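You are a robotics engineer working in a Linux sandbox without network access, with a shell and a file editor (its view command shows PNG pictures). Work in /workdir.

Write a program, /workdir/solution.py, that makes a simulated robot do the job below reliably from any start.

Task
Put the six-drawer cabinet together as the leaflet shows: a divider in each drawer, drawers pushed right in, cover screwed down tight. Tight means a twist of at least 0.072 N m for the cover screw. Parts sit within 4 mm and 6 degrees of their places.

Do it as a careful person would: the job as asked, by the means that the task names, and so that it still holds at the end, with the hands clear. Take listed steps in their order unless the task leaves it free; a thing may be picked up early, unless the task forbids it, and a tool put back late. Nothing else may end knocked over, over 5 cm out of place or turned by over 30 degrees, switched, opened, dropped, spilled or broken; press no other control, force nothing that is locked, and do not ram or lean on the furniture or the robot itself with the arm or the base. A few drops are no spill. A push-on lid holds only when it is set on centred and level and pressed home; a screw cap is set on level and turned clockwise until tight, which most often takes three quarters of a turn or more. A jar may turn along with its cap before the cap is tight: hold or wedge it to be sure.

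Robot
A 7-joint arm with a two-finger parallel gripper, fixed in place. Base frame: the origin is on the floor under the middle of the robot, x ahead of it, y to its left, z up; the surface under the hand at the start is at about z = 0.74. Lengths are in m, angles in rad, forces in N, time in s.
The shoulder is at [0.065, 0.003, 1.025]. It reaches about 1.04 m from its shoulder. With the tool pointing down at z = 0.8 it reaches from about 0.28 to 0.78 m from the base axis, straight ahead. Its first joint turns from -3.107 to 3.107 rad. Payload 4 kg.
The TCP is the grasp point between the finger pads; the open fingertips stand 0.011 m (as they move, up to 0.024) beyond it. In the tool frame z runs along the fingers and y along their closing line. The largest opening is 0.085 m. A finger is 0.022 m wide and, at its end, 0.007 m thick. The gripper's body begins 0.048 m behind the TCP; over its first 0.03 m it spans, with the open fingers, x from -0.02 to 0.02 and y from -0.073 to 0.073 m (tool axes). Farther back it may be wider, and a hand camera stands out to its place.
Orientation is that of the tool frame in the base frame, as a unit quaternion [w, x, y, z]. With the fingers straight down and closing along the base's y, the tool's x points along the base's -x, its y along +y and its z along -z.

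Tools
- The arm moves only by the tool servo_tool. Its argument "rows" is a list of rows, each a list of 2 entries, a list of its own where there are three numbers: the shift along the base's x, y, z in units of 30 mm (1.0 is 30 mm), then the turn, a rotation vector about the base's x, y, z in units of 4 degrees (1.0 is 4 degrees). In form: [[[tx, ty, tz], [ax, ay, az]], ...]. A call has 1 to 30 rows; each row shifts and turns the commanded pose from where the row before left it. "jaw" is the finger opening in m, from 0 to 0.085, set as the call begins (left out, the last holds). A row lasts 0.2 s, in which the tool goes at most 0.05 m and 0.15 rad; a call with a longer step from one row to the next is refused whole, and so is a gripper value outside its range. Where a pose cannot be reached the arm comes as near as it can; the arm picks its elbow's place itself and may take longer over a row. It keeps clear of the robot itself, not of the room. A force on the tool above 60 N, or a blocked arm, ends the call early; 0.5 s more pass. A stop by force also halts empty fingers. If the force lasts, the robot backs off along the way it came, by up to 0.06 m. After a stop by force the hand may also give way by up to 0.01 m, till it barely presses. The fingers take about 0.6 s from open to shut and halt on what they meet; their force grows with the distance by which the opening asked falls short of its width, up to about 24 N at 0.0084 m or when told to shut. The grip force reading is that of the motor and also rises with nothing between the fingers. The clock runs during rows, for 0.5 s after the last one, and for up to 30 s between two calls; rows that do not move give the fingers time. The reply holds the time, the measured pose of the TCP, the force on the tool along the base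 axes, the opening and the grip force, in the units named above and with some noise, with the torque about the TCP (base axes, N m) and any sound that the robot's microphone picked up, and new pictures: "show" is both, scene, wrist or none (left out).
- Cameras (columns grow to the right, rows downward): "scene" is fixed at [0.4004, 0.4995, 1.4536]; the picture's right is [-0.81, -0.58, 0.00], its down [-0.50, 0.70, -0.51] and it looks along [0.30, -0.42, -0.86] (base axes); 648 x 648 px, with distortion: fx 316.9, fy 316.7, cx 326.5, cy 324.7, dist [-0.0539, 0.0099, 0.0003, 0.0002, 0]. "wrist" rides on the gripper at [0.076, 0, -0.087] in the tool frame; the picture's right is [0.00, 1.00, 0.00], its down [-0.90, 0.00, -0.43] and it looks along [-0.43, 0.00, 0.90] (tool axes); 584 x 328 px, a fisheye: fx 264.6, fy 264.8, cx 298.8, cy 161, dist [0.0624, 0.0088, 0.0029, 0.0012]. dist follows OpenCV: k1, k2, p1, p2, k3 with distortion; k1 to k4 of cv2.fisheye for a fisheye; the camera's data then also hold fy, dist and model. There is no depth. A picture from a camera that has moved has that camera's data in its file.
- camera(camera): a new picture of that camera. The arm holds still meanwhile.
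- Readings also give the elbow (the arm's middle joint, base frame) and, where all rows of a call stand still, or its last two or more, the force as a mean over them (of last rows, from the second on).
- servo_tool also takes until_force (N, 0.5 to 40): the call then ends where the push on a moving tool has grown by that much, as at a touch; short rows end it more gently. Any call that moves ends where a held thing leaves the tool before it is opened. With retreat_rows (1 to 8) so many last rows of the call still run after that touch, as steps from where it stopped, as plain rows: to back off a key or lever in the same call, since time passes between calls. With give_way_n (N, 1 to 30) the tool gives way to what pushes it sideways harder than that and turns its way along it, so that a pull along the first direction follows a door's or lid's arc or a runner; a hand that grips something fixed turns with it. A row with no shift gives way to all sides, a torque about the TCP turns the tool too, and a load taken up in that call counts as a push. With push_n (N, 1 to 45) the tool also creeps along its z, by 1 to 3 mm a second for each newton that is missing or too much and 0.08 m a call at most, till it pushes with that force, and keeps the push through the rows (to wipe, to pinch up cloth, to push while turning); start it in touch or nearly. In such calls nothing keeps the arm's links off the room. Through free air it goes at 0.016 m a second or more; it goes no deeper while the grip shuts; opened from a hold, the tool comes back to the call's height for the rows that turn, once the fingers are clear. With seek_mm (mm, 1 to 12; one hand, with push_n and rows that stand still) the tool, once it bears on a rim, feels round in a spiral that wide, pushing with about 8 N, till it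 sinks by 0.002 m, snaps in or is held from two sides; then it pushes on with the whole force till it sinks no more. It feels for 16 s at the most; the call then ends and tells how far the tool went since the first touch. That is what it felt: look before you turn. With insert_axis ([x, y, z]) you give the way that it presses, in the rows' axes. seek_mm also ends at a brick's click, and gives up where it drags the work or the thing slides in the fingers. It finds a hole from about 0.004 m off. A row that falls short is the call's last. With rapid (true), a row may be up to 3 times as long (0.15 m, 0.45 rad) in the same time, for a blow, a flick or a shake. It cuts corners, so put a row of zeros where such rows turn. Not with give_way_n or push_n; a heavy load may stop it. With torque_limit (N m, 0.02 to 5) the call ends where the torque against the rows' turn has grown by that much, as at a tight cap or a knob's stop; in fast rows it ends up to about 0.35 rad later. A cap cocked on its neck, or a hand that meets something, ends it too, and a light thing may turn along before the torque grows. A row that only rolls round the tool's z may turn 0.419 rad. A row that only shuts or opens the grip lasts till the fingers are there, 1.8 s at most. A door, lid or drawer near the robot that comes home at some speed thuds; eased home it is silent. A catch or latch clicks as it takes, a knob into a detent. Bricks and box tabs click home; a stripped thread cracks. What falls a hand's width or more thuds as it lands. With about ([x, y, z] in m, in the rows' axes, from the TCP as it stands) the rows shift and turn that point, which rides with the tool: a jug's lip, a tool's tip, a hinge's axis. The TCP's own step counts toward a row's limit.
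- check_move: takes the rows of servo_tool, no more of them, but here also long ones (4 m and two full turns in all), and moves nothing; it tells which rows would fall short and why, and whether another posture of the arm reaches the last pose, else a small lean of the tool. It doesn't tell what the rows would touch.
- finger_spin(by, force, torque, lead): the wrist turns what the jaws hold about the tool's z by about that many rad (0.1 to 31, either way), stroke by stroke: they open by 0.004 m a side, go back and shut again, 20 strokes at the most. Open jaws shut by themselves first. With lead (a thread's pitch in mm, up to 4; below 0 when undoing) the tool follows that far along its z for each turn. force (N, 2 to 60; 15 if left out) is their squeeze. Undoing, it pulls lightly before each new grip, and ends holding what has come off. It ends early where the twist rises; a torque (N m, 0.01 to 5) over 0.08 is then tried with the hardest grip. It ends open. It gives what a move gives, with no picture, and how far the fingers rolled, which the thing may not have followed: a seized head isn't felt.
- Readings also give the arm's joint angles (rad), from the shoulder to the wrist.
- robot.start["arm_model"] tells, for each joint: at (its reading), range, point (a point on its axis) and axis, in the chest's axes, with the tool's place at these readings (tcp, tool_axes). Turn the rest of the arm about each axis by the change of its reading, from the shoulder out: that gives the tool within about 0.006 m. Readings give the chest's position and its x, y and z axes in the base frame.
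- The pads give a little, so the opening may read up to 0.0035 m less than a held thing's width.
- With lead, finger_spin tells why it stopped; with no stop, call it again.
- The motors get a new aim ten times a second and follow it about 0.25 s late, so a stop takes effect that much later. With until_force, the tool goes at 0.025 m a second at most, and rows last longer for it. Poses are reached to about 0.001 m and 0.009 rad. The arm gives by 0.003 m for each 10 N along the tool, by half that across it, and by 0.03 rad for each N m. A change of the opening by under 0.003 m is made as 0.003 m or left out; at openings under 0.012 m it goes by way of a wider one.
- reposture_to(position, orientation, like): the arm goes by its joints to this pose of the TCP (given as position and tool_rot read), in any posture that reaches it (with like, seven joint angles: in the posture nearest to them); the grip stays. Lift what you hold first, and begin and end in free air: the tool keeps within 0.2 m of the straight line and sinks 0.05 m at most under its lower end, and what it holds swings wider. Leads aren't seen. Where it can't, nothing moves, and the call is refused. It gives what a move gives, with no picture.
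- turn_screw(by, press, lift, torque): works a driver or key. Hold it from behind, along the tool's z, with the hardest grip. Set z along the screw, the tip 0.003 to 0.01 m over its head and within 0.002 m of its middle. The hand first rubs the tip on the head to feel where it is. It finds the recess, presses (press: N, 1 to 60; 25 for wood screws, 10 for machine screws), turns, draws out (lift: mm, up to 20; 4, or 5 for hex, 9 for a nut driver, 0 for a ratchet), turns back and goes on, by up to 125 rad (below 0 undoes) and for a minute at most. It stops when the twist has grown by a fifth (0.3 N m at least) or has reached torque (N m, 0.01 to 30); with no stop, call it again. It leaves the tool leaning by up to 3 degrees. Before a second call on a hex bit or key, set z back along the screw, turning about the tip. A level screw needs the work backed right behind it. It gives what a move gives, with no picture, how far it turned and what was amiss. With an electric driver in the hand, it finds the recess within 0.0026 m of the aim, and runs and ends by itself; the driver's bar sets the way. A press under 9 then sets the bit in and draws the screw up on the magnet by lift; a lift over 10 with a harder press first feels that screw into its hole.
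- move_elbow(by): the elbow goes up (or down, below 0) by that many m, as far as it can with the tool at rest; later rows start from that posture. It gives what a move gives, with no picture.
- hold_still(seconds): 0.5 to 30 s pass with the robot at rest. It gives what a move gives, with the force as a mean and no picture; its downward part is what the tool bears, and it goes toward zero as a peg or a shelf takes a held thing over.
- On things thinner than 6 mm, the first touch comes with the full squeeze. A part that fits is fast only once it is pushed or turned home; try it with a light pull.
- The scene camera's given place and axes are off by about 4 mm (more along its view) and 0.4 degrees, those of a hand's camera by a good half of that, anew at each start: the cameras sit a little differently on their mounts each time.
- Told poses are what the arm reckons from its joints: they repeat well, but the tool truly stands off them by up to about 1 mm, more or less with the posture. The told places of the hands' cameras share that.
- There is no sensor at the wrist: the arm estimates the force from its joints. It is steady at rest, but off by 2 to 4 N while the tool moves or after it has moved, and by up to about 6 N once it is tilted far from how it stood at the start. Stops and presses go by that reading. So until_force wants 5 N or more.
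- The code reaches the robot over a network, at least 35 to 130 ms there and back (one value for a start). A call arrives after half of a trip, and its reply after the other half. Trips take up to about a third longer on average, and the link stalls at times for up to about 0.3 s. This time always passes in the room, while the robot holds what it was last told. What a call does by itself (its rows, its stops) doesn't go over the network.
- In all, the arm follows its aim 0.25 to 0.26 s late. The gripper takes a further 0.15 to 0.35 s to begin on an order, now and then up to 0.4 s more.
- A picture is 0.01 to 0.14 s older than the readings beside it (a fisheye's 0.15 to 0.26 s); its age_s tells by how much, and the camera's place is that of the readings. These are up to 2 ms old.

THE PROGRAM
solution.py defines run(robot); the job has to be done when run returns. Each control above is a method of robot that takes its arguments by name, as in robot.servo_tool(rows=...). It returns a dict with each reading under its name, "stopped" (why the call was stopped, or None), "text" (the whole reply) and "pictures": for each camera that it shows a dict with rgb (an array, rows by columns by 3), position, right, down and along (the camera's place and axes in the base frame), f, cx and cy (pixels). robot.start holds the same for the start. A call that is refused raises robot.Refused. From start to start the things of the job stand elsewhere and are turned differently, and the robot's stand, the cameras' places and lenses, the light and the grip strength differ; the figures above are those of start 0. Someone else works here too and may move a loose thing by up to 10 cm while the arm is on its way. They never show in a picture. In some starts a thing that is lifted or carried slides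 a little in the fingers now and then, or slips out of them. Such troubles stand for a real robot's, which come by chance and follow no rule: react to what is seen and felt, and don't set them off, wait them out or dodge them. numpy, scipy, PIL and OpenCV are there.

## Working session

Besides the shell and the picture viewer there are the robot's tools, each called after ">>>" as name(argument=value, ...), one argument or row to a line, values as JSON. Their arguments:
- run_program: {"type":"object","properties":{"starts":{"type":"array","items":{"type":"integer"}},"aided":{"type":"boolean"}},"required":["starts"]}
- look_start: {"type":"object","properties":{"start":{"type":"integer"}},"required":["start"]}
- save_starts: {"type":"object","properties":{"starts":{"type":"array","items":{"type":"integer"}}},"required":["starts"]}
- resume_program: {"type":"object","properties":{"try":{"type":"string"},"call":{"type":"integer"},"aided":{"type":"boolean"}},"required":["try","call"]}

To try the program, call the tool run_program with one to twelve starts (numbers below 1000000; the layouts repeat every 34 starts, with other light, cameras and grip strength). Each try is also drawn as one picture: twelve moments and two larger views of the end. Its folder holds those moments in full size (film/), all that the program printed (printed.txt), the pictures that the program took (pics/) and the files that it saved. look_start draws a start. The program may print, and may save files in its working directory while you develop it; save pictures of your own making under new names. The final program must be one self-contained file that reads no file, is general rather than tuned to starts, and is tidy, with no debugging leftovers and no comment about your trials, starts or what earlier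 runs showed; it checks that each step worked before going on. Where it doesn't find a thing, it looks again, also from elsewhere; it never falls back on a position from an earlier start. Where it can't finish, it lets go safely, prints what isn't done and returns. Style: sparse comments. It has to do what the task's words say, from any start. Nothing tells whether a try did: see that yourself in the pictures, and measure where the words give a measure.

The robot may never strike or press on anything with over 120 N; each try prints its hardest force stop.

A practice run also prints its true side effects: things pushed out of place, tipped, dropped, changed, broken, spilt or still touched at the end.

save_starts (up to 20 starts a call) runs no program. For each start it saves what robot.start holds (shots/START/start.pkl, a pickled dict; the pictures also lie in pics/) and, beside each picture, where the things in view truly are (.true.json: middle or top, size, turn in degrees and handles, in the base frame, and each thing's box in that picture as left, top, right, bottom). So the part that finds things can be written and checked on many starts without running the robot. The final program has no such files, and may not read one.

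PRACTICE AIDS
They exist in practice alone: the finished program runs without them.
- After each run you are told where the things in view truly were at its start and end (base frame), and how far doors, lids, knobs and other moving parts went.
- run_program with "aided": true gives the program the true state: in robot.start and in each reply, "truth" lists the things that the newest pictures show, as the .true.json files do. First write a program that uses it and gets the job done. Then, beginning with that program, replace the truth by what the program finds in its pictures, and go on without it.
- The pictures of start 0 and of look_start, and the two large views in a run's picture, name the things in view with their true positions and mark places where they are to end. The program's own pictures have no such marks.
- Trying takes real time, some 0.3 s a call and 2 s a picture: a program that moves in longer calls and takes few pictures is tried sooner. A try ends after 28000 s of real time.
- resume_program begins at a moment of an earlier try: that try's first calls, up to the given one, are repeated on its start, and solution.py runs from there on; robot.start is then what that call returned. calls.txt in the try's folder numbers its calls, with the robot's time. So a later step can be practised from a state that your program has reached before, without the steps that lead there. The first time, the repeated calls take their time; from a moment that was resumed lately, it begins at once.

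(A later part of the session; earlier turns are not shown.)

>>> run_program(
  starts=[0,1,2,3,4,5],
  aided=true,
)

```text
start 0: the program ran to its end; ended at 34 s after 9 calls; force stops 0; side effects: none; picture: runs/006_start0/film.png
truly, at the start (base frame, m): cabinet frame middle [0.574, 0.001, 0.786], turned -119.0 degrees; cabinet back panel middle [0.552, -0.225, 0.78], turned -92.0 degrees; cabinet shelf middle [0.641, -0.222, 0.758], turned -89.0 degrees; blue plastic drawer middle [0.432, 0.274, 0.756], turned -82.0 degrees; white divider middle [0.461, 0.172, 0.758], turned -86.0 degrees; blue plastic drawer middle [0.498, 0.492, 0.756], turned 124.0 degrees; white divider middle [0.494, 0.175, 0.758], turned -86.0 degrees; blue plastic drawer middle [0.632, 0.348, 0.756], turned -98.0 degrees; white divider middle [0.528, 0.177, 0.758], turned -86.0 degrees; yellow plastic drawer middle [0.456, 0.377, 0.756], turned -81.0 degrees; white divider middle [0.562, 0.179, 0.758], turned -86.0 degrees; yellow plastic drawer middle [0.602, 0.269, 0.756], turned -88.0 degrees; white divider middle [0.596, 0.182, 0.758], turned -86.0 degrees; yellow plastic drawer middle [0.668, 0.521, 0.756], turned 130.0 degrees; white divider middle [0.63, 0.184, 0.758], turned -86.0 degrees; cabinet cover middle [0.439, -0.235, 0.762], turned -90.0 degrees
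truly, at the end (base frame, m): cabinet frame middle [0.574, 0.001, 0.786], turned -119.0 degrees; cabinet back panel middle [0.552, -0.225, 0.78], turned -92.0 degrees; cabinet shelf middle [0.641, -0.222, 0.758], turned -89.0 degrees; blue plastic drawer middle [0.432, 0.274, 0.756], turned -82.0 degrees; white divider middle [0.461, 0.172, 0.758], turned -86.0 degrees; blue plastic drawer middle [0.498, 0.492, 0.756], turned 124.0 degrees; white divider middle [0.494, 0.175, 0.758], turned -86.0 degrees; blue plastic drawer middle [0.632, 0.348, 0.756], turned -98.0 degrees; white divider middle [0.528, 0.177, 0.758], turned -86.0 degrees; yellow plastic drawer middle [0.456, 0.377, 0.756], turned -81.0 degrees; white divider middle [0.562, 0.179, 0.758], turned -86.0 degrees; yellow plastic drawer middle [0.602, 0.269, 0.756], turned -88.0 degrees; white divider middle [0.596, 0.182, 0.758], turned -86.0 degrees; yellow plastic drawer middle [0.668, 0.521, 0.756], turned 130.0 degrees; white divider middle [0.63, 0.184, 0.758], turned -86.0 degrees; cabinet cover middle [0.439, -0.235, 0.762], turned -90.0 degrees
[ 0.4483 -0.2719  1.0079]
s0 [0.4482, -0.2721, 1.0079] [-0.543, 0.138, 0.084, 1.965, -0.031, 0.555, 0.028] None
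[ 0.5898 -0.0934  1.007 ]
s1 [0.5897, -0.0933, 1.0074] [-0.29, 0.271, -0.143, 1.82, 0.089, 0.531, -0.073] None
[0.5141 0.1217 1.0088]
s2 [0.5131, 0.1219, 1.0084] [-0.021, 0.159, -0.325, 1.934, 0.115, 0.606, -0.103] None
[0.5028 0.3459 1.0063]
s3 [0.5024, 0.3462, 1.0063] [0.356, 0.333, -0.398, 1.782, 0.298, 0.504, -0.255] None
[0.2919 0.4362 1.0079]
s4 [0.2919, 0.4359, 1.0083] [0.567, 0.236, -0.621, 1.897, 0.309, 0.579, -0.283] None
[ 0.5732 -0.0037  0.9187]
f0 [0.5734, -0.004, 0.9185] [0.22, 0.625, 0.218, 1.428, 0.047, 1.14, -1.799] None
[0.544  0.0009 0.8854]
f1 [0.5444, 0.0015, 0.8867] [-0.178, 0.403, -0.23, 2.077, 0.386, 0.253, -0.367] None
[0.5732 0.0057 0.9187]
f2 [0.5733, 0.0044, 0.9189] [-0.597, 0.838, -0.99, 1.398, 0.529, 1.241, 1.363] None

start 1: the program ran to its end; ended at 34 s after 9 calls; force stops 0; side effects: none; picture: runs/006_start1/film.png
truly, at the start (base frame, m): cabinet frame middle [0.571, -0.048, 0.786], turned 87.0 degrees; cabinet back panel middle [0.5, -0.283, 0.78], turned -92.0 degrees; cabinet shelf middle [0.632, -0.304, 0.758], turned -58.0 degrees; blue plastic drawer middle [0.42, 0.225, 0.756], turned -84.0 degrees; white divider middle [0.378, 0.138, 0.758], turned -92.0 degrees; blue plastic drawer middle [0.418, 0.411, 0.756], turned -57.0 degrees; white divider middle [0.412, 0.137, 0.758], turned -92.0 degrees; blue plastic drawer middle [0.572, 0.297, 0.756], turned -96.0 degrees; white divider middle [0.446, 0.136, 0.758], turned -92.0 degrees; yellow plastic drawer middle [0.403, 0.301, 0.756], turned -92.0 degrees; white divider middle [0.48, 0.135, 0.758], turned -92.0 degrees; yellow plastic drawer middle [0.569, 0.218, 0.756], turned -90.0 degrees; white divider middle [0.514, 0.134, 0.758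], turned -92.0 degrees; yellow plastic drawer middle [0.597, 0.446, 0.756], turned 100.0 degrees; white divider middle [0.548, 0.133, 0.758], turned -92.0 degrees; cabinet cover middle [0.377, -0.164, 0.762], turned -107.0 degrees
truly, at the end (base frame, m): cabinet frame middle [0.571, -0.048, 0.786], turned 87.0 degrees; cabinet back panel middle [0.5, -0.283, 0.78], turned -92.0 degrees; cabinet shelf middle [0.632, -0.304, 0.758], turned -58.0 degrees; blue plastic drawer middle [0.42, 0.225, 0.756], turned -84.0 degrees; white divider middle [0.378, 0.138, 0.758], turned -92.0 degrees; blue plastic drawer middle [0.418, 0.411, 0.756], turned -57.0 degrees; white divider middle [0.412, 0.137, 0.758], turned -92.0 degrees; blue plastic drawer middle [0.572, 0.297, 0.756], turned -96.0 degrees; white divider middle [0.446, 0.136, 0.758], turned -92.0 degrees; yellow plastic drawer middle [0.403, 0.301, 0.756], turned -92.0 degrees; white divider middle [0.48, 0.135, 0.758], turned -92.0 degrees; yellow plastic drawer middle [0.569, 0.218, 0.756], turned -90.0 degrees; white divider middle [0.514, 0.134, 0.758], turned -92.0 degrees; yellow plastic drawer middle [0.597, 0.446, 0.756], turned 100.0 degrees; white divider middle [0.548, 0.133, 0.758], turned -92.0 degrees; cabinet cover middle [0.377, -0.164, 0.762], turned -107.0 degrees
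[ 0.4483 -0.2719  1.0079]
s0 [0.4484, -0.2718, 1.008] [-0.661, 0.141, -0.052, 1.963, 0.01, 0.55, -0.002] None
[ 0.5898 -0.0934  1.007 ]
s1 [0.5893, -0.093, 1.0068] [-0.295, 0.271, -0.147, 1.824, 0.087, 0.527, -0.077] None
[0.5141 0.1217 1.0088]
s2 [0.5144, 0.1212, 1.0093] [-0.035, 0.159, -0.332, 1.932, 0.103, 0.604, -0.094] None
[0.5028 0.3459 1.0063]
s3 [0.5026, 0.3459, 1.006] [0.361, 0.335, -0.396, 1.778, 0.309, 0.511, -0.267] None
[0.2919 0.4362 1.0079]
s4 [0.2923, 0.4359, 1.0093] [0.578, 0.232, -0.597, 1.894, 0.269, 0.579, -0.236] None
[ 0.5697 -0.0526  0.9187]
f0 [0.5692, -0.0507, 0.919] [0.148, 0.623, 0.255, 1.433, 0.023, 1.14, -1.784] None
[ 0.5411 -0.0452  0.8854]
f1 [0.5403, -0.0454, 0.8855] [-0.269, 0.401, -0.216, 2.089, 0.36, 0.237, -0.337] None
[ 0.5706 -0.0433  0.9187]
f2 [0.5712, -0.0438, 0.9186] [-0.693, 0.836, -0.983, 1.401, 0.52, 1.232, 1.368] None

start 2: the program ran to its end; ended at 34 s after 9 calls; force stops 0; side effects: none; picture: runs/006_start2/film.png
truly, at the start (base frame, m): cabinet frame middle [0.597, 0.009, 0.786], turned -152.0 degrees; cabinet back panel middle [0.536, -0.246, 0.78], turned -91.0 degrees; cabinet shelf middle [0.646, -0.247, 0.758], turned -85.0 degrees; blue plastic drawer middle [0.438, 0.269, 0.756], turned 105.0 degrees; white divider middle [0.425, 0.173, 0.758], turned -88.0 degrees; blue plastic drawer middle [0.441, 0.497, 0.756], turned 170.0 degrees; white divider middle [0.459, 0.175, 0.758], turned -88.0 degrees; blue plastic drawer middle [0.704, 0.366, 0.756], turned -91.0 degrees; white divider middle [0.493, 0.176, 0.758], turned -88.0 degrees; yellow plastic drawer middle [0.487, 0.358, 0.756], turned -82.0 degrees; white divider middle [0.527, 0.178, 0.758], turned -88.0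 degrees; yellow plastic drawer middle [0.697, 0.28, 0.756], turned -92.0 degrees; white divider middle [0.561, 0.179, 0.758], turned -88.0 degrees; yellow plastic drawer middle [0.617, 0.483, 0.756], turned -70.0 degrees; white divider middle [0.595, 0.18, 0.758], turned -88.0 degrees; cabinet cover middle [0.432, -0.259, 0.762], turned -86.0 degrees
truly, at the end (base frame, m): cabinet frame middle [0.597, 0.009, 0.786], turned -152.0 degrees; cabinet back panel middle [0.536, -0.246, 0.78], turned -91.0 degrees; cabinet shelf middle [0.646, -0.247, 0.758], turned -85.0 degrees; blue plastic drawer middle [0.438, 0.269, 0.756], turned 105.0 degrees; white divider middle [0.425, 0.173, 0.758], turned -88.0 degrees; blue plastic drawer middle [0.441, 0.497, 0.756], turned 170.0 degrees; white divider middle [0.459, 0.175, 0.758], turned -88.0 degrees; blue plastic drawer middle [0.704, 0.366, 0.756], turned -91.0 degrees; white divider middle [0.493, 0.176, 0.758], turned -88.0 degrees; yellow plastic drawer middle [0.487, 0.358, 0.756], turned -82.0 degrees; white divider middle [0.527, 0.178, 0.758], turned -88.0 degrees; yellow plastic drawer middle [0.697, 0.28, 0.756], turned -92.0 degrees; white divider middle [0.561, 0.179, 0.758], turned -88.0 degrees; yellow plastic drawer middle [0.617, 0.483, 0.756], turned -70.0 degrees; white divider middle [0.595, 0.18, 0.758], turned -88.0 degrees; cabinet cover middle [0.432, -0.259, 0.762], turned -86.0 degrees
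[ 0.4483 -0.2719  1.0079]
s0 [0.4484, -0.2718, 1.0073] [-0.578, 0.138, 0.042, 1.969, -0.017, 0.545, 0.021] None
[ 0.5898 -0.0934  1.007 ]
s1 [0.5895, -0.093, 1.0076] [-0.276, 0.269, -0.12, 1.82, 0.066, 0.531, -0.056] None
[0.5141 0.1217 1.0088]
s2 [0.5135, 0.1214, 1.0086] [0.0, 0.159, -0.298, 1.93, 0.103, 0.609, -0.099] None
[0.5028 0.3459 1.0063]
s3 [0.5032, 0.3457, 1.007] [0.347, 0.335, -0.412, 1.782, 0.321, 0.508, -0.279] None
[0.2919 0.4362 1.0079]
s4 [0.2919, 0.4358, 1.0077] [0.583, 0.234, -0.602, 1.899, 0.298, 0.578, -0.265] None
[0.5963 0.0043 0.9187]
f0 [0.597, 0.0045, 0.9182] [0.232, 0.674, 0.232, 1.337, 0.03, 1.176, -1.785] None
[0.567  0.0085 0.8854]
f1 [0.567, 0.0078, 0.8863] [-0.164, 0.442, -0.232, 2.012, 0.379, 0.276, -0.351] None
[0.5961 0.0137 0.9187]
f2 [0.5954, 0.0125, 0.9181] [-0.536, 0.862, -0.948, 1.318, 0.518, 1.26, 1.391] None

start 3: the program ran to its end; ended at 34 s after 9 calls; force stops 0; side effects: none; picture: runs/006_start3/film.png
truly, at the start (base frame, m): cabinet frame middle [0.633, -0.05, 0.786], turned -139.0 degrees; cabinet back panel middle [0.647, -0.285, 0.78], turned -90.0 degrees; cabinet shelf middle [0.78, -0.269, 0.758], turned -5.0 degrees; blue plastic drawer middle [0.538, 0.228, 0.756], turned -89.0 degrees; white divider middle [0.511, 0.125, 0.758], turned -87.0 degrees; blue plastic drawer middle [0.576, 0.427, 0.756], turned 164.0 degrees; white divider middle [0.545, 0.127, 0.758], turned -87.0 degrees; blue plastic drawer middle [0.816, 0.307, 0.756], turned -98.0 degrees; white divider middle [0.579, 0.129, 0.758], turned -87.0 degrees; yellow plastic drawer middle [0.571, 0.305, 0.756], turned -84.0 degrees; white divider middle [0.613, 0.131, 0.758], turned -87.0 degrees; yellow plastic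 drawer middle [0.738, 0.216, 0.756], turned -93.0 degrees; white divider middle [0.647, 0.133, 0.758], turned -87.0 degrees; yellow plastic drawer middle [0.765, 0.465, 0.756], turned 108.0 degrees; white divider middle [0.681, 0.135, 0.758], turned -87.0 degrees; cabinet cover middle [0.551, -0.284, 0.762], turned -89.0 degrees
truly, at the end (base frame, m): cabinet frame middle [0.633, -0.05, 0.786], turned -139.0 degrees; cabinet back panel middle [0.647, -0.285, 0.78], turned -90.0 degrees; cabinet shelf middle [0.78, -0.269, 0.758], turned -5.0 degrees; blue plastic drawer middle [0.538, 0.228, 0.756], turned -89.0 degrees; white divider middle [0.511, 0.125, 0.758], turned -87.0 degrees; blue plastic drawer middle [0.576, 0.427, 0.756], turned 164.0 degrees; white divider middle [0.545, 0.127, 0.758], turned -87.0 degrees; blue plastic drawer middle [0.816, 0.307, 0.756], turned -98.0 degrees; white divider middle [0.579, 0.129, 0.758], turned -87.0 degrees; yellow plastic drawer middle [0.571, 0.305, 0.756], turned -84.0 degrees; white divider middle [0.613, 0.131, 0.758], turned -87.0 degrees; yellow plastic drawer middle [0.738, 0.216, 0.756], turned -93.0 degrees; white divider middle [0.647, 0.133, 0.758], turned -87.0 degrees; yellow plastic drawer middle [0.765, 0.465, 0.756], turned 108.0 degrees; white divider middle [0.681, 0.135, 0.758], turned -87.0 degrees; cabinet cover middle [0.551, -0.284, 0.762], turned -89.0 degrees
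[ 0.4483 -0.2719  1.0079]
s0 [0.4481, -0.2719, 1.0079] [-0.56, 0.138, 0.058, 1.969, -0.012, 0.546, 0.009] None
[ 0.5898 -0.0934  1.007 ]
s1 [0.5903, -0.0933, 1.007] [-0.264, 0.271, -0.108, 1.817, 0.063, 0.534, -0.052] None
[0.5141 0.1217 1.0088]
s2 [0.5128, 0.1214, 1.0092] [0.0, 0.154, -0.295, 1.937, 0.089, 0.602, -0.075] None
[0.5028 0.3459 1.0063]
s3 [0.5034, 0.3464, 1.0063] [0.349, 0.34, -0.412, 1.775, 0.319, 0.515, -0.279] None
[0.2919 0.4362 1.0079]
s4 [0.2921, 0.4356, 1.0087] [0.574, 0.23, -0.606, 1.901, 0.29, 0.572, -0.262] None
[ 0.6318 -0.0546  0.9187]
f0 [0.6314, -0.0541, 0.9182] [0.124, 0.761, 0.269, 1.171, -0.019, 1.257, -1.745] None
[ 0.6031 -0.0474  0.8854]
f1 [0.602, -0.0472, 0.8862] [-0.248, 0.504, -0.222, 1.895, 0.358, 0.328, -0.332] None
[ 0.6326 -0.0453  0.9187]
f2 [0.633, -0.0453, 0.9186] [-0.546, 0.923, -0.885, 1.131, 0.508, 1.346, 1.45] None

start 4: the program ran to its end; ended at 34 s after 9 calls; force stops 0; side effects: none; picture: runs/006_start4/film.png
truly, at the start (base frame, m): cabinet frame middle [0.607, 0.076, 0.786], turned -2.0 degrees; cabinet back panel middle [0.518, -0.134, 0.78], turned -96.0 degrees; cabinet shelf middle [0.654, -0.126, 0.758], turned -104.0 degrees; blue plastic drawer middle [0.391, 0.374, 0.756], turned -88.0 degrees; white divider middle [0.355, 0.199, 0.758], turned -65.0 degrees; blue plastic drawer middle [0.414, 0.613, 0.756], turned 118.0 degrees; white divider middle [0.385, 0.214, 0.758], turned -65.0 degrees; blue plastic drawer middle [0.561, 0.442, 0.756], turned -87.0 degrees; white divider middle [0.416, 0.229, 0.758], turned -65.0 degrees; yellow plastic drawer middle [0.37, 0.458, 0.756], turned -95.0 degrees; white divider middle [0.447, 0.243, 0.758], turned -65.0 degrees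; yellow plastic drawer middle [0.651, 0.251, 0.756], turned -83.0 degrees; white divider middle [0.477, 0.258, 0.758], turned -65.0 degrees; yellow plastic drawer middle [0.632, 0.569, 0.756], turned -72.0 degrees; white divider middle [0.508, 0.272, 0.758], turned -65.0 degrees; cabinet cover middle [0.393, -0.103, 0.762], turned -84.0 degrees
truly, at the end (base frame, m): cabinet frame middle [0.607, 0.076, 0.786], turned -2.0 degrees; cabinet back panel middle [0.518, -0.134, 0.78], turned -96.0 degrees; cabinet shelf middle [0.654, -0.126, 0.758], turned -104.0 degrees; blue plastic drawer middle [0.391, 0.374, 0.756], turned -88.0 degrees; white divider middle [0.355, 0.199, 0.758], turned -65.0 degrees; white divider middle [0.385, 0.214, 0.758], turned -65.0 degrees; blue plastic drawer middle [0.561, 0.442, 0.756], turned -87.0 degrees; white divider middle [0.416, 0.229, 0.758], turned -65.0 degrees; white divider middle [0.447, 0.243, 0.758], turned -65.0 degrees; yellow plastic drawer middle [0.651, 0.251, 0.756], turned -83.0 degrees; white divider middle [0.477, 0.258, 0.758], turned -65.0 degrees; white divider middle [0.508, 0.272, 0.758], turned -65.0 degrees; cabinet cover middle [0.393, -0.103, 0.762], turned -84.0 degrees; cover screw middle [0.65, 0.352, 0.743], turned -69.0 degrees; cover screw middle [0.554, 0.274, 0.754], turned -65.0 degrees; leaflet middle [0.842, 0.144, 0.873], turned -90.0 degrees
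[ 0.4483 -0.2719  1.0079]
s0 [0.4483, -0.2719, 1.0072] [-0.559, 0.138, 0.059, 1.97, -0.01, 0.545, 0.007] None
[ 0.5898 -0.0934  1.007 ]
s1 [0.5899, -0.0935, 1.008] [-0.302, 0.271, -0.155, 1.817, 0.089, 0.536, -0.073] None
[0.5141 0.1217 1.0088]
s2 [0.5139, 0.1208, 1.0085] [-0.037, 0.161, -0.337, 1.93, 0.112, 0.607, -0.099] None
[0.5028 0.3459 1.0063]
s3 [0.503, 0.3471, 1.0061] [0.358, 0.335, -0.401, 1.782, 0.314, 0.503, -0.271] None
[0.2919 0.4362 1.0079]
s4 [0.2915, 0.4353, 1.0084] [0.588, 0.229, -0.592, 1.901, 0.284, 0.572, -0.262] None
[0.6068 0.0713 0.9187]
f0 [0.6062, 0.0718, 0.9175] [0.335, 0.707, 0.215, 1.271, 0.031, 1.211, -1.785] None
[0.5773 0.0719 0.8854]
f1 [0.5774, 0.0718, 0.8855] [-0.063, 0.475, -0.267, 1.958, 0.415, 0.311, -0.377] None
[0.6055 0.0805 0.9187]
f2 [0.6059, 0.0799, 0.9192] [-0.389, 0.901, -0.956, 1.239, 0.538, 1.307, 1.398] None

start 5: the program ran to its end; ended at 33 s after 9 calls; force stops 0; side effects: none; picture: runs/006_start5/film.png
truly, at the start (base frame, m): cabinet frame middle [0.517, 0.082, 0.786], turned -58.0 degrees; cabinet back panel middle [0.736, -0.024, 0.78], turned -52.0 degrees; cabinet shelf middle [0.783, 0.105, 0.758], turned -31.0 degrees; blue plastic drawer middle [0.316, 0.272, 0.756], turned -39.0 degrees; white divider middle [0.402, 0.207, 0.758], turned -43.0 degrees; blue plastic drawer middle [0.182, 0.434, 0.756], turned -21.0 degrees; white divider middle [0.425, 0.232, 0.758], turned -43.0 degrees; blue plastic drawer middle [0.395, 0.485, 0.756], turned -39.0 degrees; white divider middle [0.448, 0.257, 0.758], turned -43.0 degrees; yellow plastic drawer middle [0.285, 0.347, 0.756], turned -44.0 degrees; white divider middle [0.471, 0.282, 0.758], turned -43.0 degrees; yellow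 plastic drawer middle [0.428, 0.374, 0.756], turned -60.0 degrees; white divider middle [0.494, 0.307, 0.758], turned -43.0 degrees; yellow plastic drawer middle [0.305, 0.587, 0.756], turned -80.0 degrees; white divider middle [0.517, 0.333, 0.758], turned -43.0 degrees; cabinet cover middle [0.662, -0.103, 0.762], turned -50.0 degrees
truly, at the end (base frame, m): cabinet frame middle [0.517, 0.082, 0.786], turned -58.0 degrees; cabinet back panel middle [0.736, -0.024, 0.78], turned -52.0 degrees; cabinet shelf middle [0.783, 0.105, 0.758], turned -31.0 degrees; blue plastic drawer middle [0.316, 0.272, 0.756], turned -39.0 degrees; white divider middle [0.402, 0.207, 0.758], turned -43.0 degrees; blue plastic drawer middle [0.182, 0.434, 0.756], turned -21.0 degrees; white divider middle [0.425, 0.232, 0.758], turned -43.0 degrees; blue plastic drawer middle [0.395, 0.485, 0.756], turned -39.0 degrees; white divider middle [0.448, 0.257, 0.758], turned -43.0 degrees; yellow plastic drawer middle [0.285, 0.347, 0.756], turned -44.0 degrees; white divider middle [0.471, 0.282, 0.758], turned -43.0 degrees; yellow plastic drawer middle [0.428, 0.374, 0.756], turned -60.0 degrees; white divider middle [0.494, 0.307, 0.758], turned -43.0 degrees; yellow plastic drawer middle [0.305, 0.587, 0.756], turned -80.0 degrees; white divider middle [0.517, 0.333, 0.758], turned -43.0 degrees; cabinet cover middle [0.662, -0.103, 0.762], turned -50.0 degrees
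[ 0.4483 -0.2719  1.0079]
s0 [0.4481, -0.2719, 1.0078] [-0.567, 0.136, 0.051, 1.972, -0.012, 0.543, 0.01] None
[ 0.5898 -0.0934  1.007 ]
s1 [0.5896, -0.0934, 1.0072] [-0.271, 0.272, -0.115, 1.812, 0.061, 0.545, -0.051] None
[0.5141 0.1217 1.0088]
s2 [0.5139, 0.1216, 1.0084] [-0.002, 0.159, -0.297, 1.934, 0.093, 0.602, -0.082] None
[0.5028 0.3459 1.0063]
s3 [0.5025, 0.3459, 1.0068] [0.353, 0.335, -0.41, 1.778, 0.326, 0.515, -0.286] None
[0.2919 0.4362 1.0079]
s4 [0.2918, 0.4354, 1.0079] [0.571, 0.234, -0.609, 1.897, 0.286, 0.578, -0.253] None
[0.517  0.0772 0.9187]
f0 [0.5175, 0.0779, 0.9181] [0.386, 0.52, 0.159, 1.614, 0.108, 1.058, -1.866] None
[0.4875 0.0767 0.8854]
f1 [0.4868, 0.0767, 0.8857] [-0.028, 0.319, -0.246, 2.231, 0.449, 0.183, -0.438] None
[0.5154 0.0865 0.9187]
f2 [0.5154, 0.087, 0.9182] [-0.538, 0.785, -1.091, 1.59, 0.553, 1.166, 1.292] None
```

```bash
cd /workdir; ls runs; cat runs/*_start5/printed.txt | cut -c1-200 | head -60
```

```text
002_start1
004_start0
005_start0
006_start0
006_start1
006_start2
006_start3
006_start4
006_start5
[ 0.4483 -0.2719  1.0079]
s0 [0.4481, -0.2719, 1.0078] [-0.567, 0.136, 0.051, 1.972, -0.012, 0.543, 0.01] None
[ 0.5898 -0.0934  1.007 ]
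s1 [0.5896, -0.0934, 1.0072] [-0.271, 0.272, -0.115, 1.812, 0.061, 0.545, -0.051] None
[0.5141 0.1217 1.0088]
s2 [0.5139, 0.1216, 1.0084] [-0.002, 0.159, -0.297, 1.934, 0.093, 0.602, -0.082] None
[0.5028 0.3459 1.0063]
s3 [0.5025, 0.3459, 1.0068] [0.353, 0.335, -0.41, 1.778, 0.326, 0.515, -0.286] None
[0.2919 0.4362 1.0079]
s4 [0.2918, 0.4354, 1.0079] [0.571, 0.234, -0.609, 1.897, 0.286, 0.578, -0.253] None
[0.517  0.0772 0.9187]
f0 [0.5175, 0.0779, 0.9181] [0.386, 0.52, 0.159, 1.614, 0.108, 1.058, -1.866] None
[0.4875 0.0767 0.8854]
f1 [0.4868, 0.0767, 0.8857] [-0.028, 0.319, -0.246, 2.231, 0.449, 0.183, -0.438] None
[0.5154 0.0865 0.9187]
f2 [0.5154, 0.087, 0.9182] [-0.538, 0.785, -1.091, 1.59, 0.553, 1.166, 1.292] None
```

```bash
cd /workdir && cat src/a_geom.py && cat src/b_arm.py && cat dev/e3.py && ls runs dev
```

```text
"""Assembles the six-drawer cabinet: parts are located by fitting box models to the wrist camera's pictures."""
import itertools

import cv2
import numpy as np
from scipy import ndimage
from scipy.spatial.transform import Rotation

MM = 1e-3
DEG = np.pi / 180
UP = np.array([0.0, 0.0, 1.0])


# ---------------------------------------------------------------- poses (4 x 4 matrices)

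def pose(at=(0, 0, 0), axes=None):
    T = np.eye(4)
    T[:3, 3] = at
    if axes is not None:
        T[:3, :3] = axes
    return T


def shift(x=0.0, y=0.0, z=0.0):
    return pose((x, y, z))


def turn(x=0.0, y=0.0, z=0.0):
    return pose(axes=Rotation.from_rotvec([x, y, z]).as_matrix())


def flat(x, y, z, yaw):
    return shift(x, y, z) @ turn(z=yaw)


def inv(T):
    return pose(-T[:3, :3].T @ T[:3, 3], T[:3, :3].T)


def apply(T, points):
    return np.asarray(points) @ T[:3, :3].T + T[:3, 3]


def rotvec(T):
    return Rotation.from_matrix(T[:3, :3]).as_rotvec()


def yaw_of(T):
    return np.arctan2(T[1, 0] - T[0, 1], T[0, 0] + T[1, 1])


def wrap(angle):
    return (angle + np.pi) % (2 * np.pi) - np.pi


def unit(v):
    return v / np.maximum(np.linalg.norm(v, axis=-1, keepdims=True), 1e-12)


def gap(A, B):
    """Distance and angle between two poses."""
    return np.linalg.norm(A[:3, 3] - B[:3, 3]), np.linalg.norm(rotvec(inv(A) @ B))


def nudge(T, step, centre):
    """T shifted by step[:3] and turned by step[3:] about a point, all in the outer frame."""
    return pose(centre + step[:3]) @ turn(*step[3:]) @ pose(-centre) @ T


DOWN = turn(y=np.pi)
MOUNT = pose((0.0756, 0.0, -0.0868), np.array([[0, -0.90260, -0.43048], [1, 0, 0], [0, -0.43048, 0.90260]]))


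# ---------------------------------------------------------------- shapes

class Shape:
    """Boxes (x0, x1, y0, y1, z0, z1) and level rings (x, y, z, radius) in mm, with points along their edges."""

    def __init__(self, boxes, rings=(), hidden=(), step=2.5):
        drawn = np.sort(np.array(boxes, float).reshape(-1, 3, 2), axis=2) * MM
        self.boxes = np.concatenate([drawn, np.sort(np.array(hidden, float).reshape(-1, 3, 2), axis=2) * MM])
        self.low, self.high = self.boxes[:, :, 0].min(0), self.boxes[:, :, 1].max(0)
        self.centre = (self.low + self.high) / 2
        points, tangents = [], []
        for box, axis in itertools.product(drawn, range(3)):
            length = box[axis, 1] - box[axis, 0]
            if length < 4 * MM:
                continue
            count = max(1, int(length / (step * MM)) - 1)
            a, b = np.delete(np.eye(3), axis, 0)
            for i, j in itertools.product((0, 1), repeat=2):
                line = np.outer(box[axis, 0] + length * np.arange(1, count + 1) / (count + 1), np.eye(3)[axis])
                line += a * (box[:, i] @ a) + b * (box[:, j] @ b)
                filled = [self.holds(line + 5e-5 * (u * a + v * b)) for u in (-1, 1) for v in (-1, 1)]
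                line = line[np.sum(filled, 0) % 2 == 1]
                points.append(line)
                tangents.append(np.tile(np.eye(3)[axis], (len(line), 1)))
        self.straight = sum(map(len, points))
        for x, y, z, radius in rings:
            t = np.arange(12) * np.pi / 6
            points.append(np.c_[x + radius * np.cos(t), y + radius * np.sin(t), z + 0 * t] * MM)
            tangents.append(np.c_[-np.sin(t), np.cos(t), 0 * t])
        self.points, self.tangents = np.concatenate(points), np.concatenate(tangents)

    def holds(self, points, margin=0.0):
        p = points[:, None, :]
        return ((p > self.boxes[:, :, 0] - margin) & (p < self.boxes[:, :, 1] + margin)).all(2).any(1)


def hides(boxes, eye, points):
    """Which points the boxes hide from the eye."""
    ray = points - eye
    length = np.linalg.norm(ray, axis=1)
    with np.errstate(divide='ignore', invalid='ignore'):
        t = (boxes + [2e-5, -2e-5] - eye[:, None])[None] / ray[:, None, :, None]
    enter, leave = t.min(3).max(2), t.max(3).min(2)
    return ((enter < leave) & (leave > 0) & (enter < 1 - 3e-4 / length[:, None])).any(1)


def mirrored(items, axes='x'):
    """Boxes together with their mirror images."""
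    items = [list(item) for item in items]
    for axis in axes:
        k = 2 * 'xy'.index(axis)
        items += [item[:k] + [-item[k + 1], -item[k]] + item[k + 2:] for item in items]
    return items


# ---------------------------------------------------------------- the arm

class Kinematics:
    def __init__(self, start):
        model, chest = start['arm_model'], np.array(start['chest axes'], float).T
        self.zero = np.array(model['at'])
        self.points = np.array(model['point']) @ chest.T + start['chest position']
        self.axes = unit(np.array(model['axis']) @ chest.T)
        self.tool = pose(chest @ model['tcp'] + start['chest position'], chest @ np.array(model['tool_axes']).T)
        self.shoulder = np.r_[self.points[0, :2], self.points[1, 2]]
        self.hand = np.linalg.norm(self.tool[:3, 3] - self.points[5])
        self.span = np.linalg.norm(self.points[[3, 5]] - [self.shoulder, self.points[3]], axis=1).sum()

    def polar(self, p):
        d = p[:2] - self.shoulder[:2]
        return np.hypot(*d), np.arctan2(d[1], d[0])

    def spare(self, T):
        """How much farther the arm could stretch at this pose."""
        return self.span - np.linalg.norm(T[:3, 3] - self.hand * T[:3, 2] - self.shoulder)

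    def joints(self, T):
        """Joint angles for a pose, with the elbow up."""
        wrist = T[:3, 3] - self.hand * T[:3, 2]
        radius, bearing = self.polar(wrist)
        upper = np.linalg.norm(self.points[3] - self.shoulder)
        fore = self.span - upper
        d = min(np.linalg.norm(wrist - self.shoulder), self.span - 1e-4)
        elbow = np.arccos(np.clip((d * d - upper ** 2 - fore ** 2) / (2 * upper * fore), -1, 1))
        lift = np.arctan2(radius, wrist[2] - self.shoulder[2]) - np.arctan2(fore * np.sin(elbow), upper + fore * np.cos(elbow))
        R = inv(turn(z=bearing) @ turn(y=lift + elbow)) @ T @ turn(z=np.pi)
        return np.array([bearing, lift, 0, elbow, -np.arctan2(R[1, 2], R[0, 2]),
                         np.arccos(np.clip(R[2, 2], -1, 1)), -np.arctan2(R[2, 1], -R[2, 0])])


def lean_and_yaw(T):
    """A tool's orientation as a yaw from DOWN and a lean that follows it."""
    axis = np.cross(-UP, T[:3, 2])
    lean = unit(axis) * np.arctan2(np.linalg.norm(axis), -T[2, 2])
    return lean, yaw_of(turn(*-lean) @ T @ DOWN)


def tool_pose(at, yaw, lean=(0, 0, 0)):
    return pose(at) @ turn(*lean) @ turn(z=yaw) @ DOWN


class Arm:
    def __init__(self, robot):
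        self.robot, self.kin = robot, Kinematics(robot.start)
        self.note(robot.start)

    def note(self, reply):
        w, x, y, z = reply['tool_rot']
        self.tool = pose(reply['position'], Rotation.from_quat([x, y, z, w]).as_matrix())
        self.joints, self.force = np.array(reply['joint angles']), np.array(reply['force'])
        self.width, self.stopped, self.reply = reply['width'], reply['stopped'], reply
        return reply

    def between(self, A, B, pace, spin):
        """Poses on the way from A to B; the wrist turns the way that its last joint allows."""
        (lean_a, yaw_a), (lean_b, yaw_b) = lean_and_yaw(A), lean_and_yaw(B)
        sweep = wrap(yaw_b - yaw_a)
        if abs(sweep) > 0.3:
            qa, qb = self.kin.joints(A), self.kin.joints(B)
            needed = qb[6] - qa[6] + qb[0] - qa[0]
            sweep = needed + wrap(sweep - needed)
        count = int(max(np.linalg.norm(B[:3, 3] - A[:3, 3]) / pace,
                        np.hypot(sweep, np.linalg.norm(lean_b - lean_a)) / spin)) + 1
        return [tool_pose(A[:3, 3] + t * (B[:3, 3] - A[:3, 3]), yaw_a + t * sweep, lean_a + t * (lean_b - lean_a))
                for t in np.arange(1, count + 1) / count]

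    def move(self, *goals, pace=0.035, spin=0.11, rest=0, show='none', **options):
        """Goes through the poses in straight lines; False if the arm was stopped on the way."""
        path = [self.tool]
        for goal in goals:
            path += self.between(path[-1], goal, pace, spin)
        path += path[-1:] * rest
        rows = [[((B[:3, 3] - A[:3, 3]) / 0.03).tolist(), (rotvec(B @ inv(A)) / (4 * DEG)).tolist()]
                for A, B in zip(path, path[1:])]
        for i in range(0, len(rows), 30):
            self.note(self.robot.servo_tool(rows=rows[i:i + 30], show=show if i + 30 >= len(rows) else 'none', **options))
            if self.stopped:
                return False
        return True

    def reposture(self, T):
        x, y, z, w = Rotation.from_matrix(T[:3, :3]).as_quat().tolist()
        self.note(self.robot.reposture_to(position=T[:3, 3].tolist(), orientation=[w, x, y, z],
                                          like=self.kin.joints(T).tolist()))
import pickle
def run(robot):
    a=Arm(robot); out=[]
    tr=[t for t in robot.start['truth'] if t['name']=='cabinet frame'][0]
    def snap(name):
        out.append((name,a.reply['pictures']['wrist'],{k:v for k,v in a.reply.items() if k!='pictures'}))
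        print(name,a.reply['position'],a.reply['joint angles'],a.stopped)
    def cam(at,yaw,pitch):
        R=turn(z=yaw)@turn(y=pitch)@DOWN
        return pose(np.array(at)-R[:3,:3]@MOUNT[:3,3])@R
    for i,(az,r,pitch) in enumerate([(-35,.5,28),(-10,.56,30),(15,.5,26),(38,.58,32),(62,.52,28)]):
        T=cam([.06+r*np.cos(az*DEG),r*np.sin(az*DEG),1.12],np.pi+az*DEG,pitch*DEG)
        if i==0:
            a.reposture(T); a.move(T,rest=2,show='wrist')
        else: a.move(T,rest=2,show='wrist')
        print(np.round(T[:3,3],4)); snap('s%d'%i)
    c=np.array(tr['centre']); az=a.kin.polar(c)[1]
    for i,(dy,pitch,dist) in enumerate([(-100,10,.24),(0,25,.21),(100,10,.24)]):
        R=turn(z=np.pi+az+dy*DEG)@turn(y=pitch*DEG)@DOWN
        T=cam(c-dist*(R@MOUNT)[:3,2],np.pi+az+dy*DEG,pitch*DEG)
        while a.kin.spare(T)<0.02: T=shift(-0.01*np.cos(az),-0.01*np.sin(az))@T
        a.move(T,rest=2,show='wrist'); print(np.round(T[:3,3],4)); snap('f%d'%i)
    pickle.dump(out,open('views.pkl','wb'))
dev:
base.py
base2.py
cam.py
e1.py
e2.py
e3.py
fix0.pkl
fix1.pkl
fix2.pkl
grid.py
kin.py
m1.py
m2.py
m3.py
m4.py
meas.py
mont.py
tab.py
up.py

runs:
002_start1
004_start0
005_start0
006_start0
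006_start1
006_start2
006_start3
006_start4
006_start5
```

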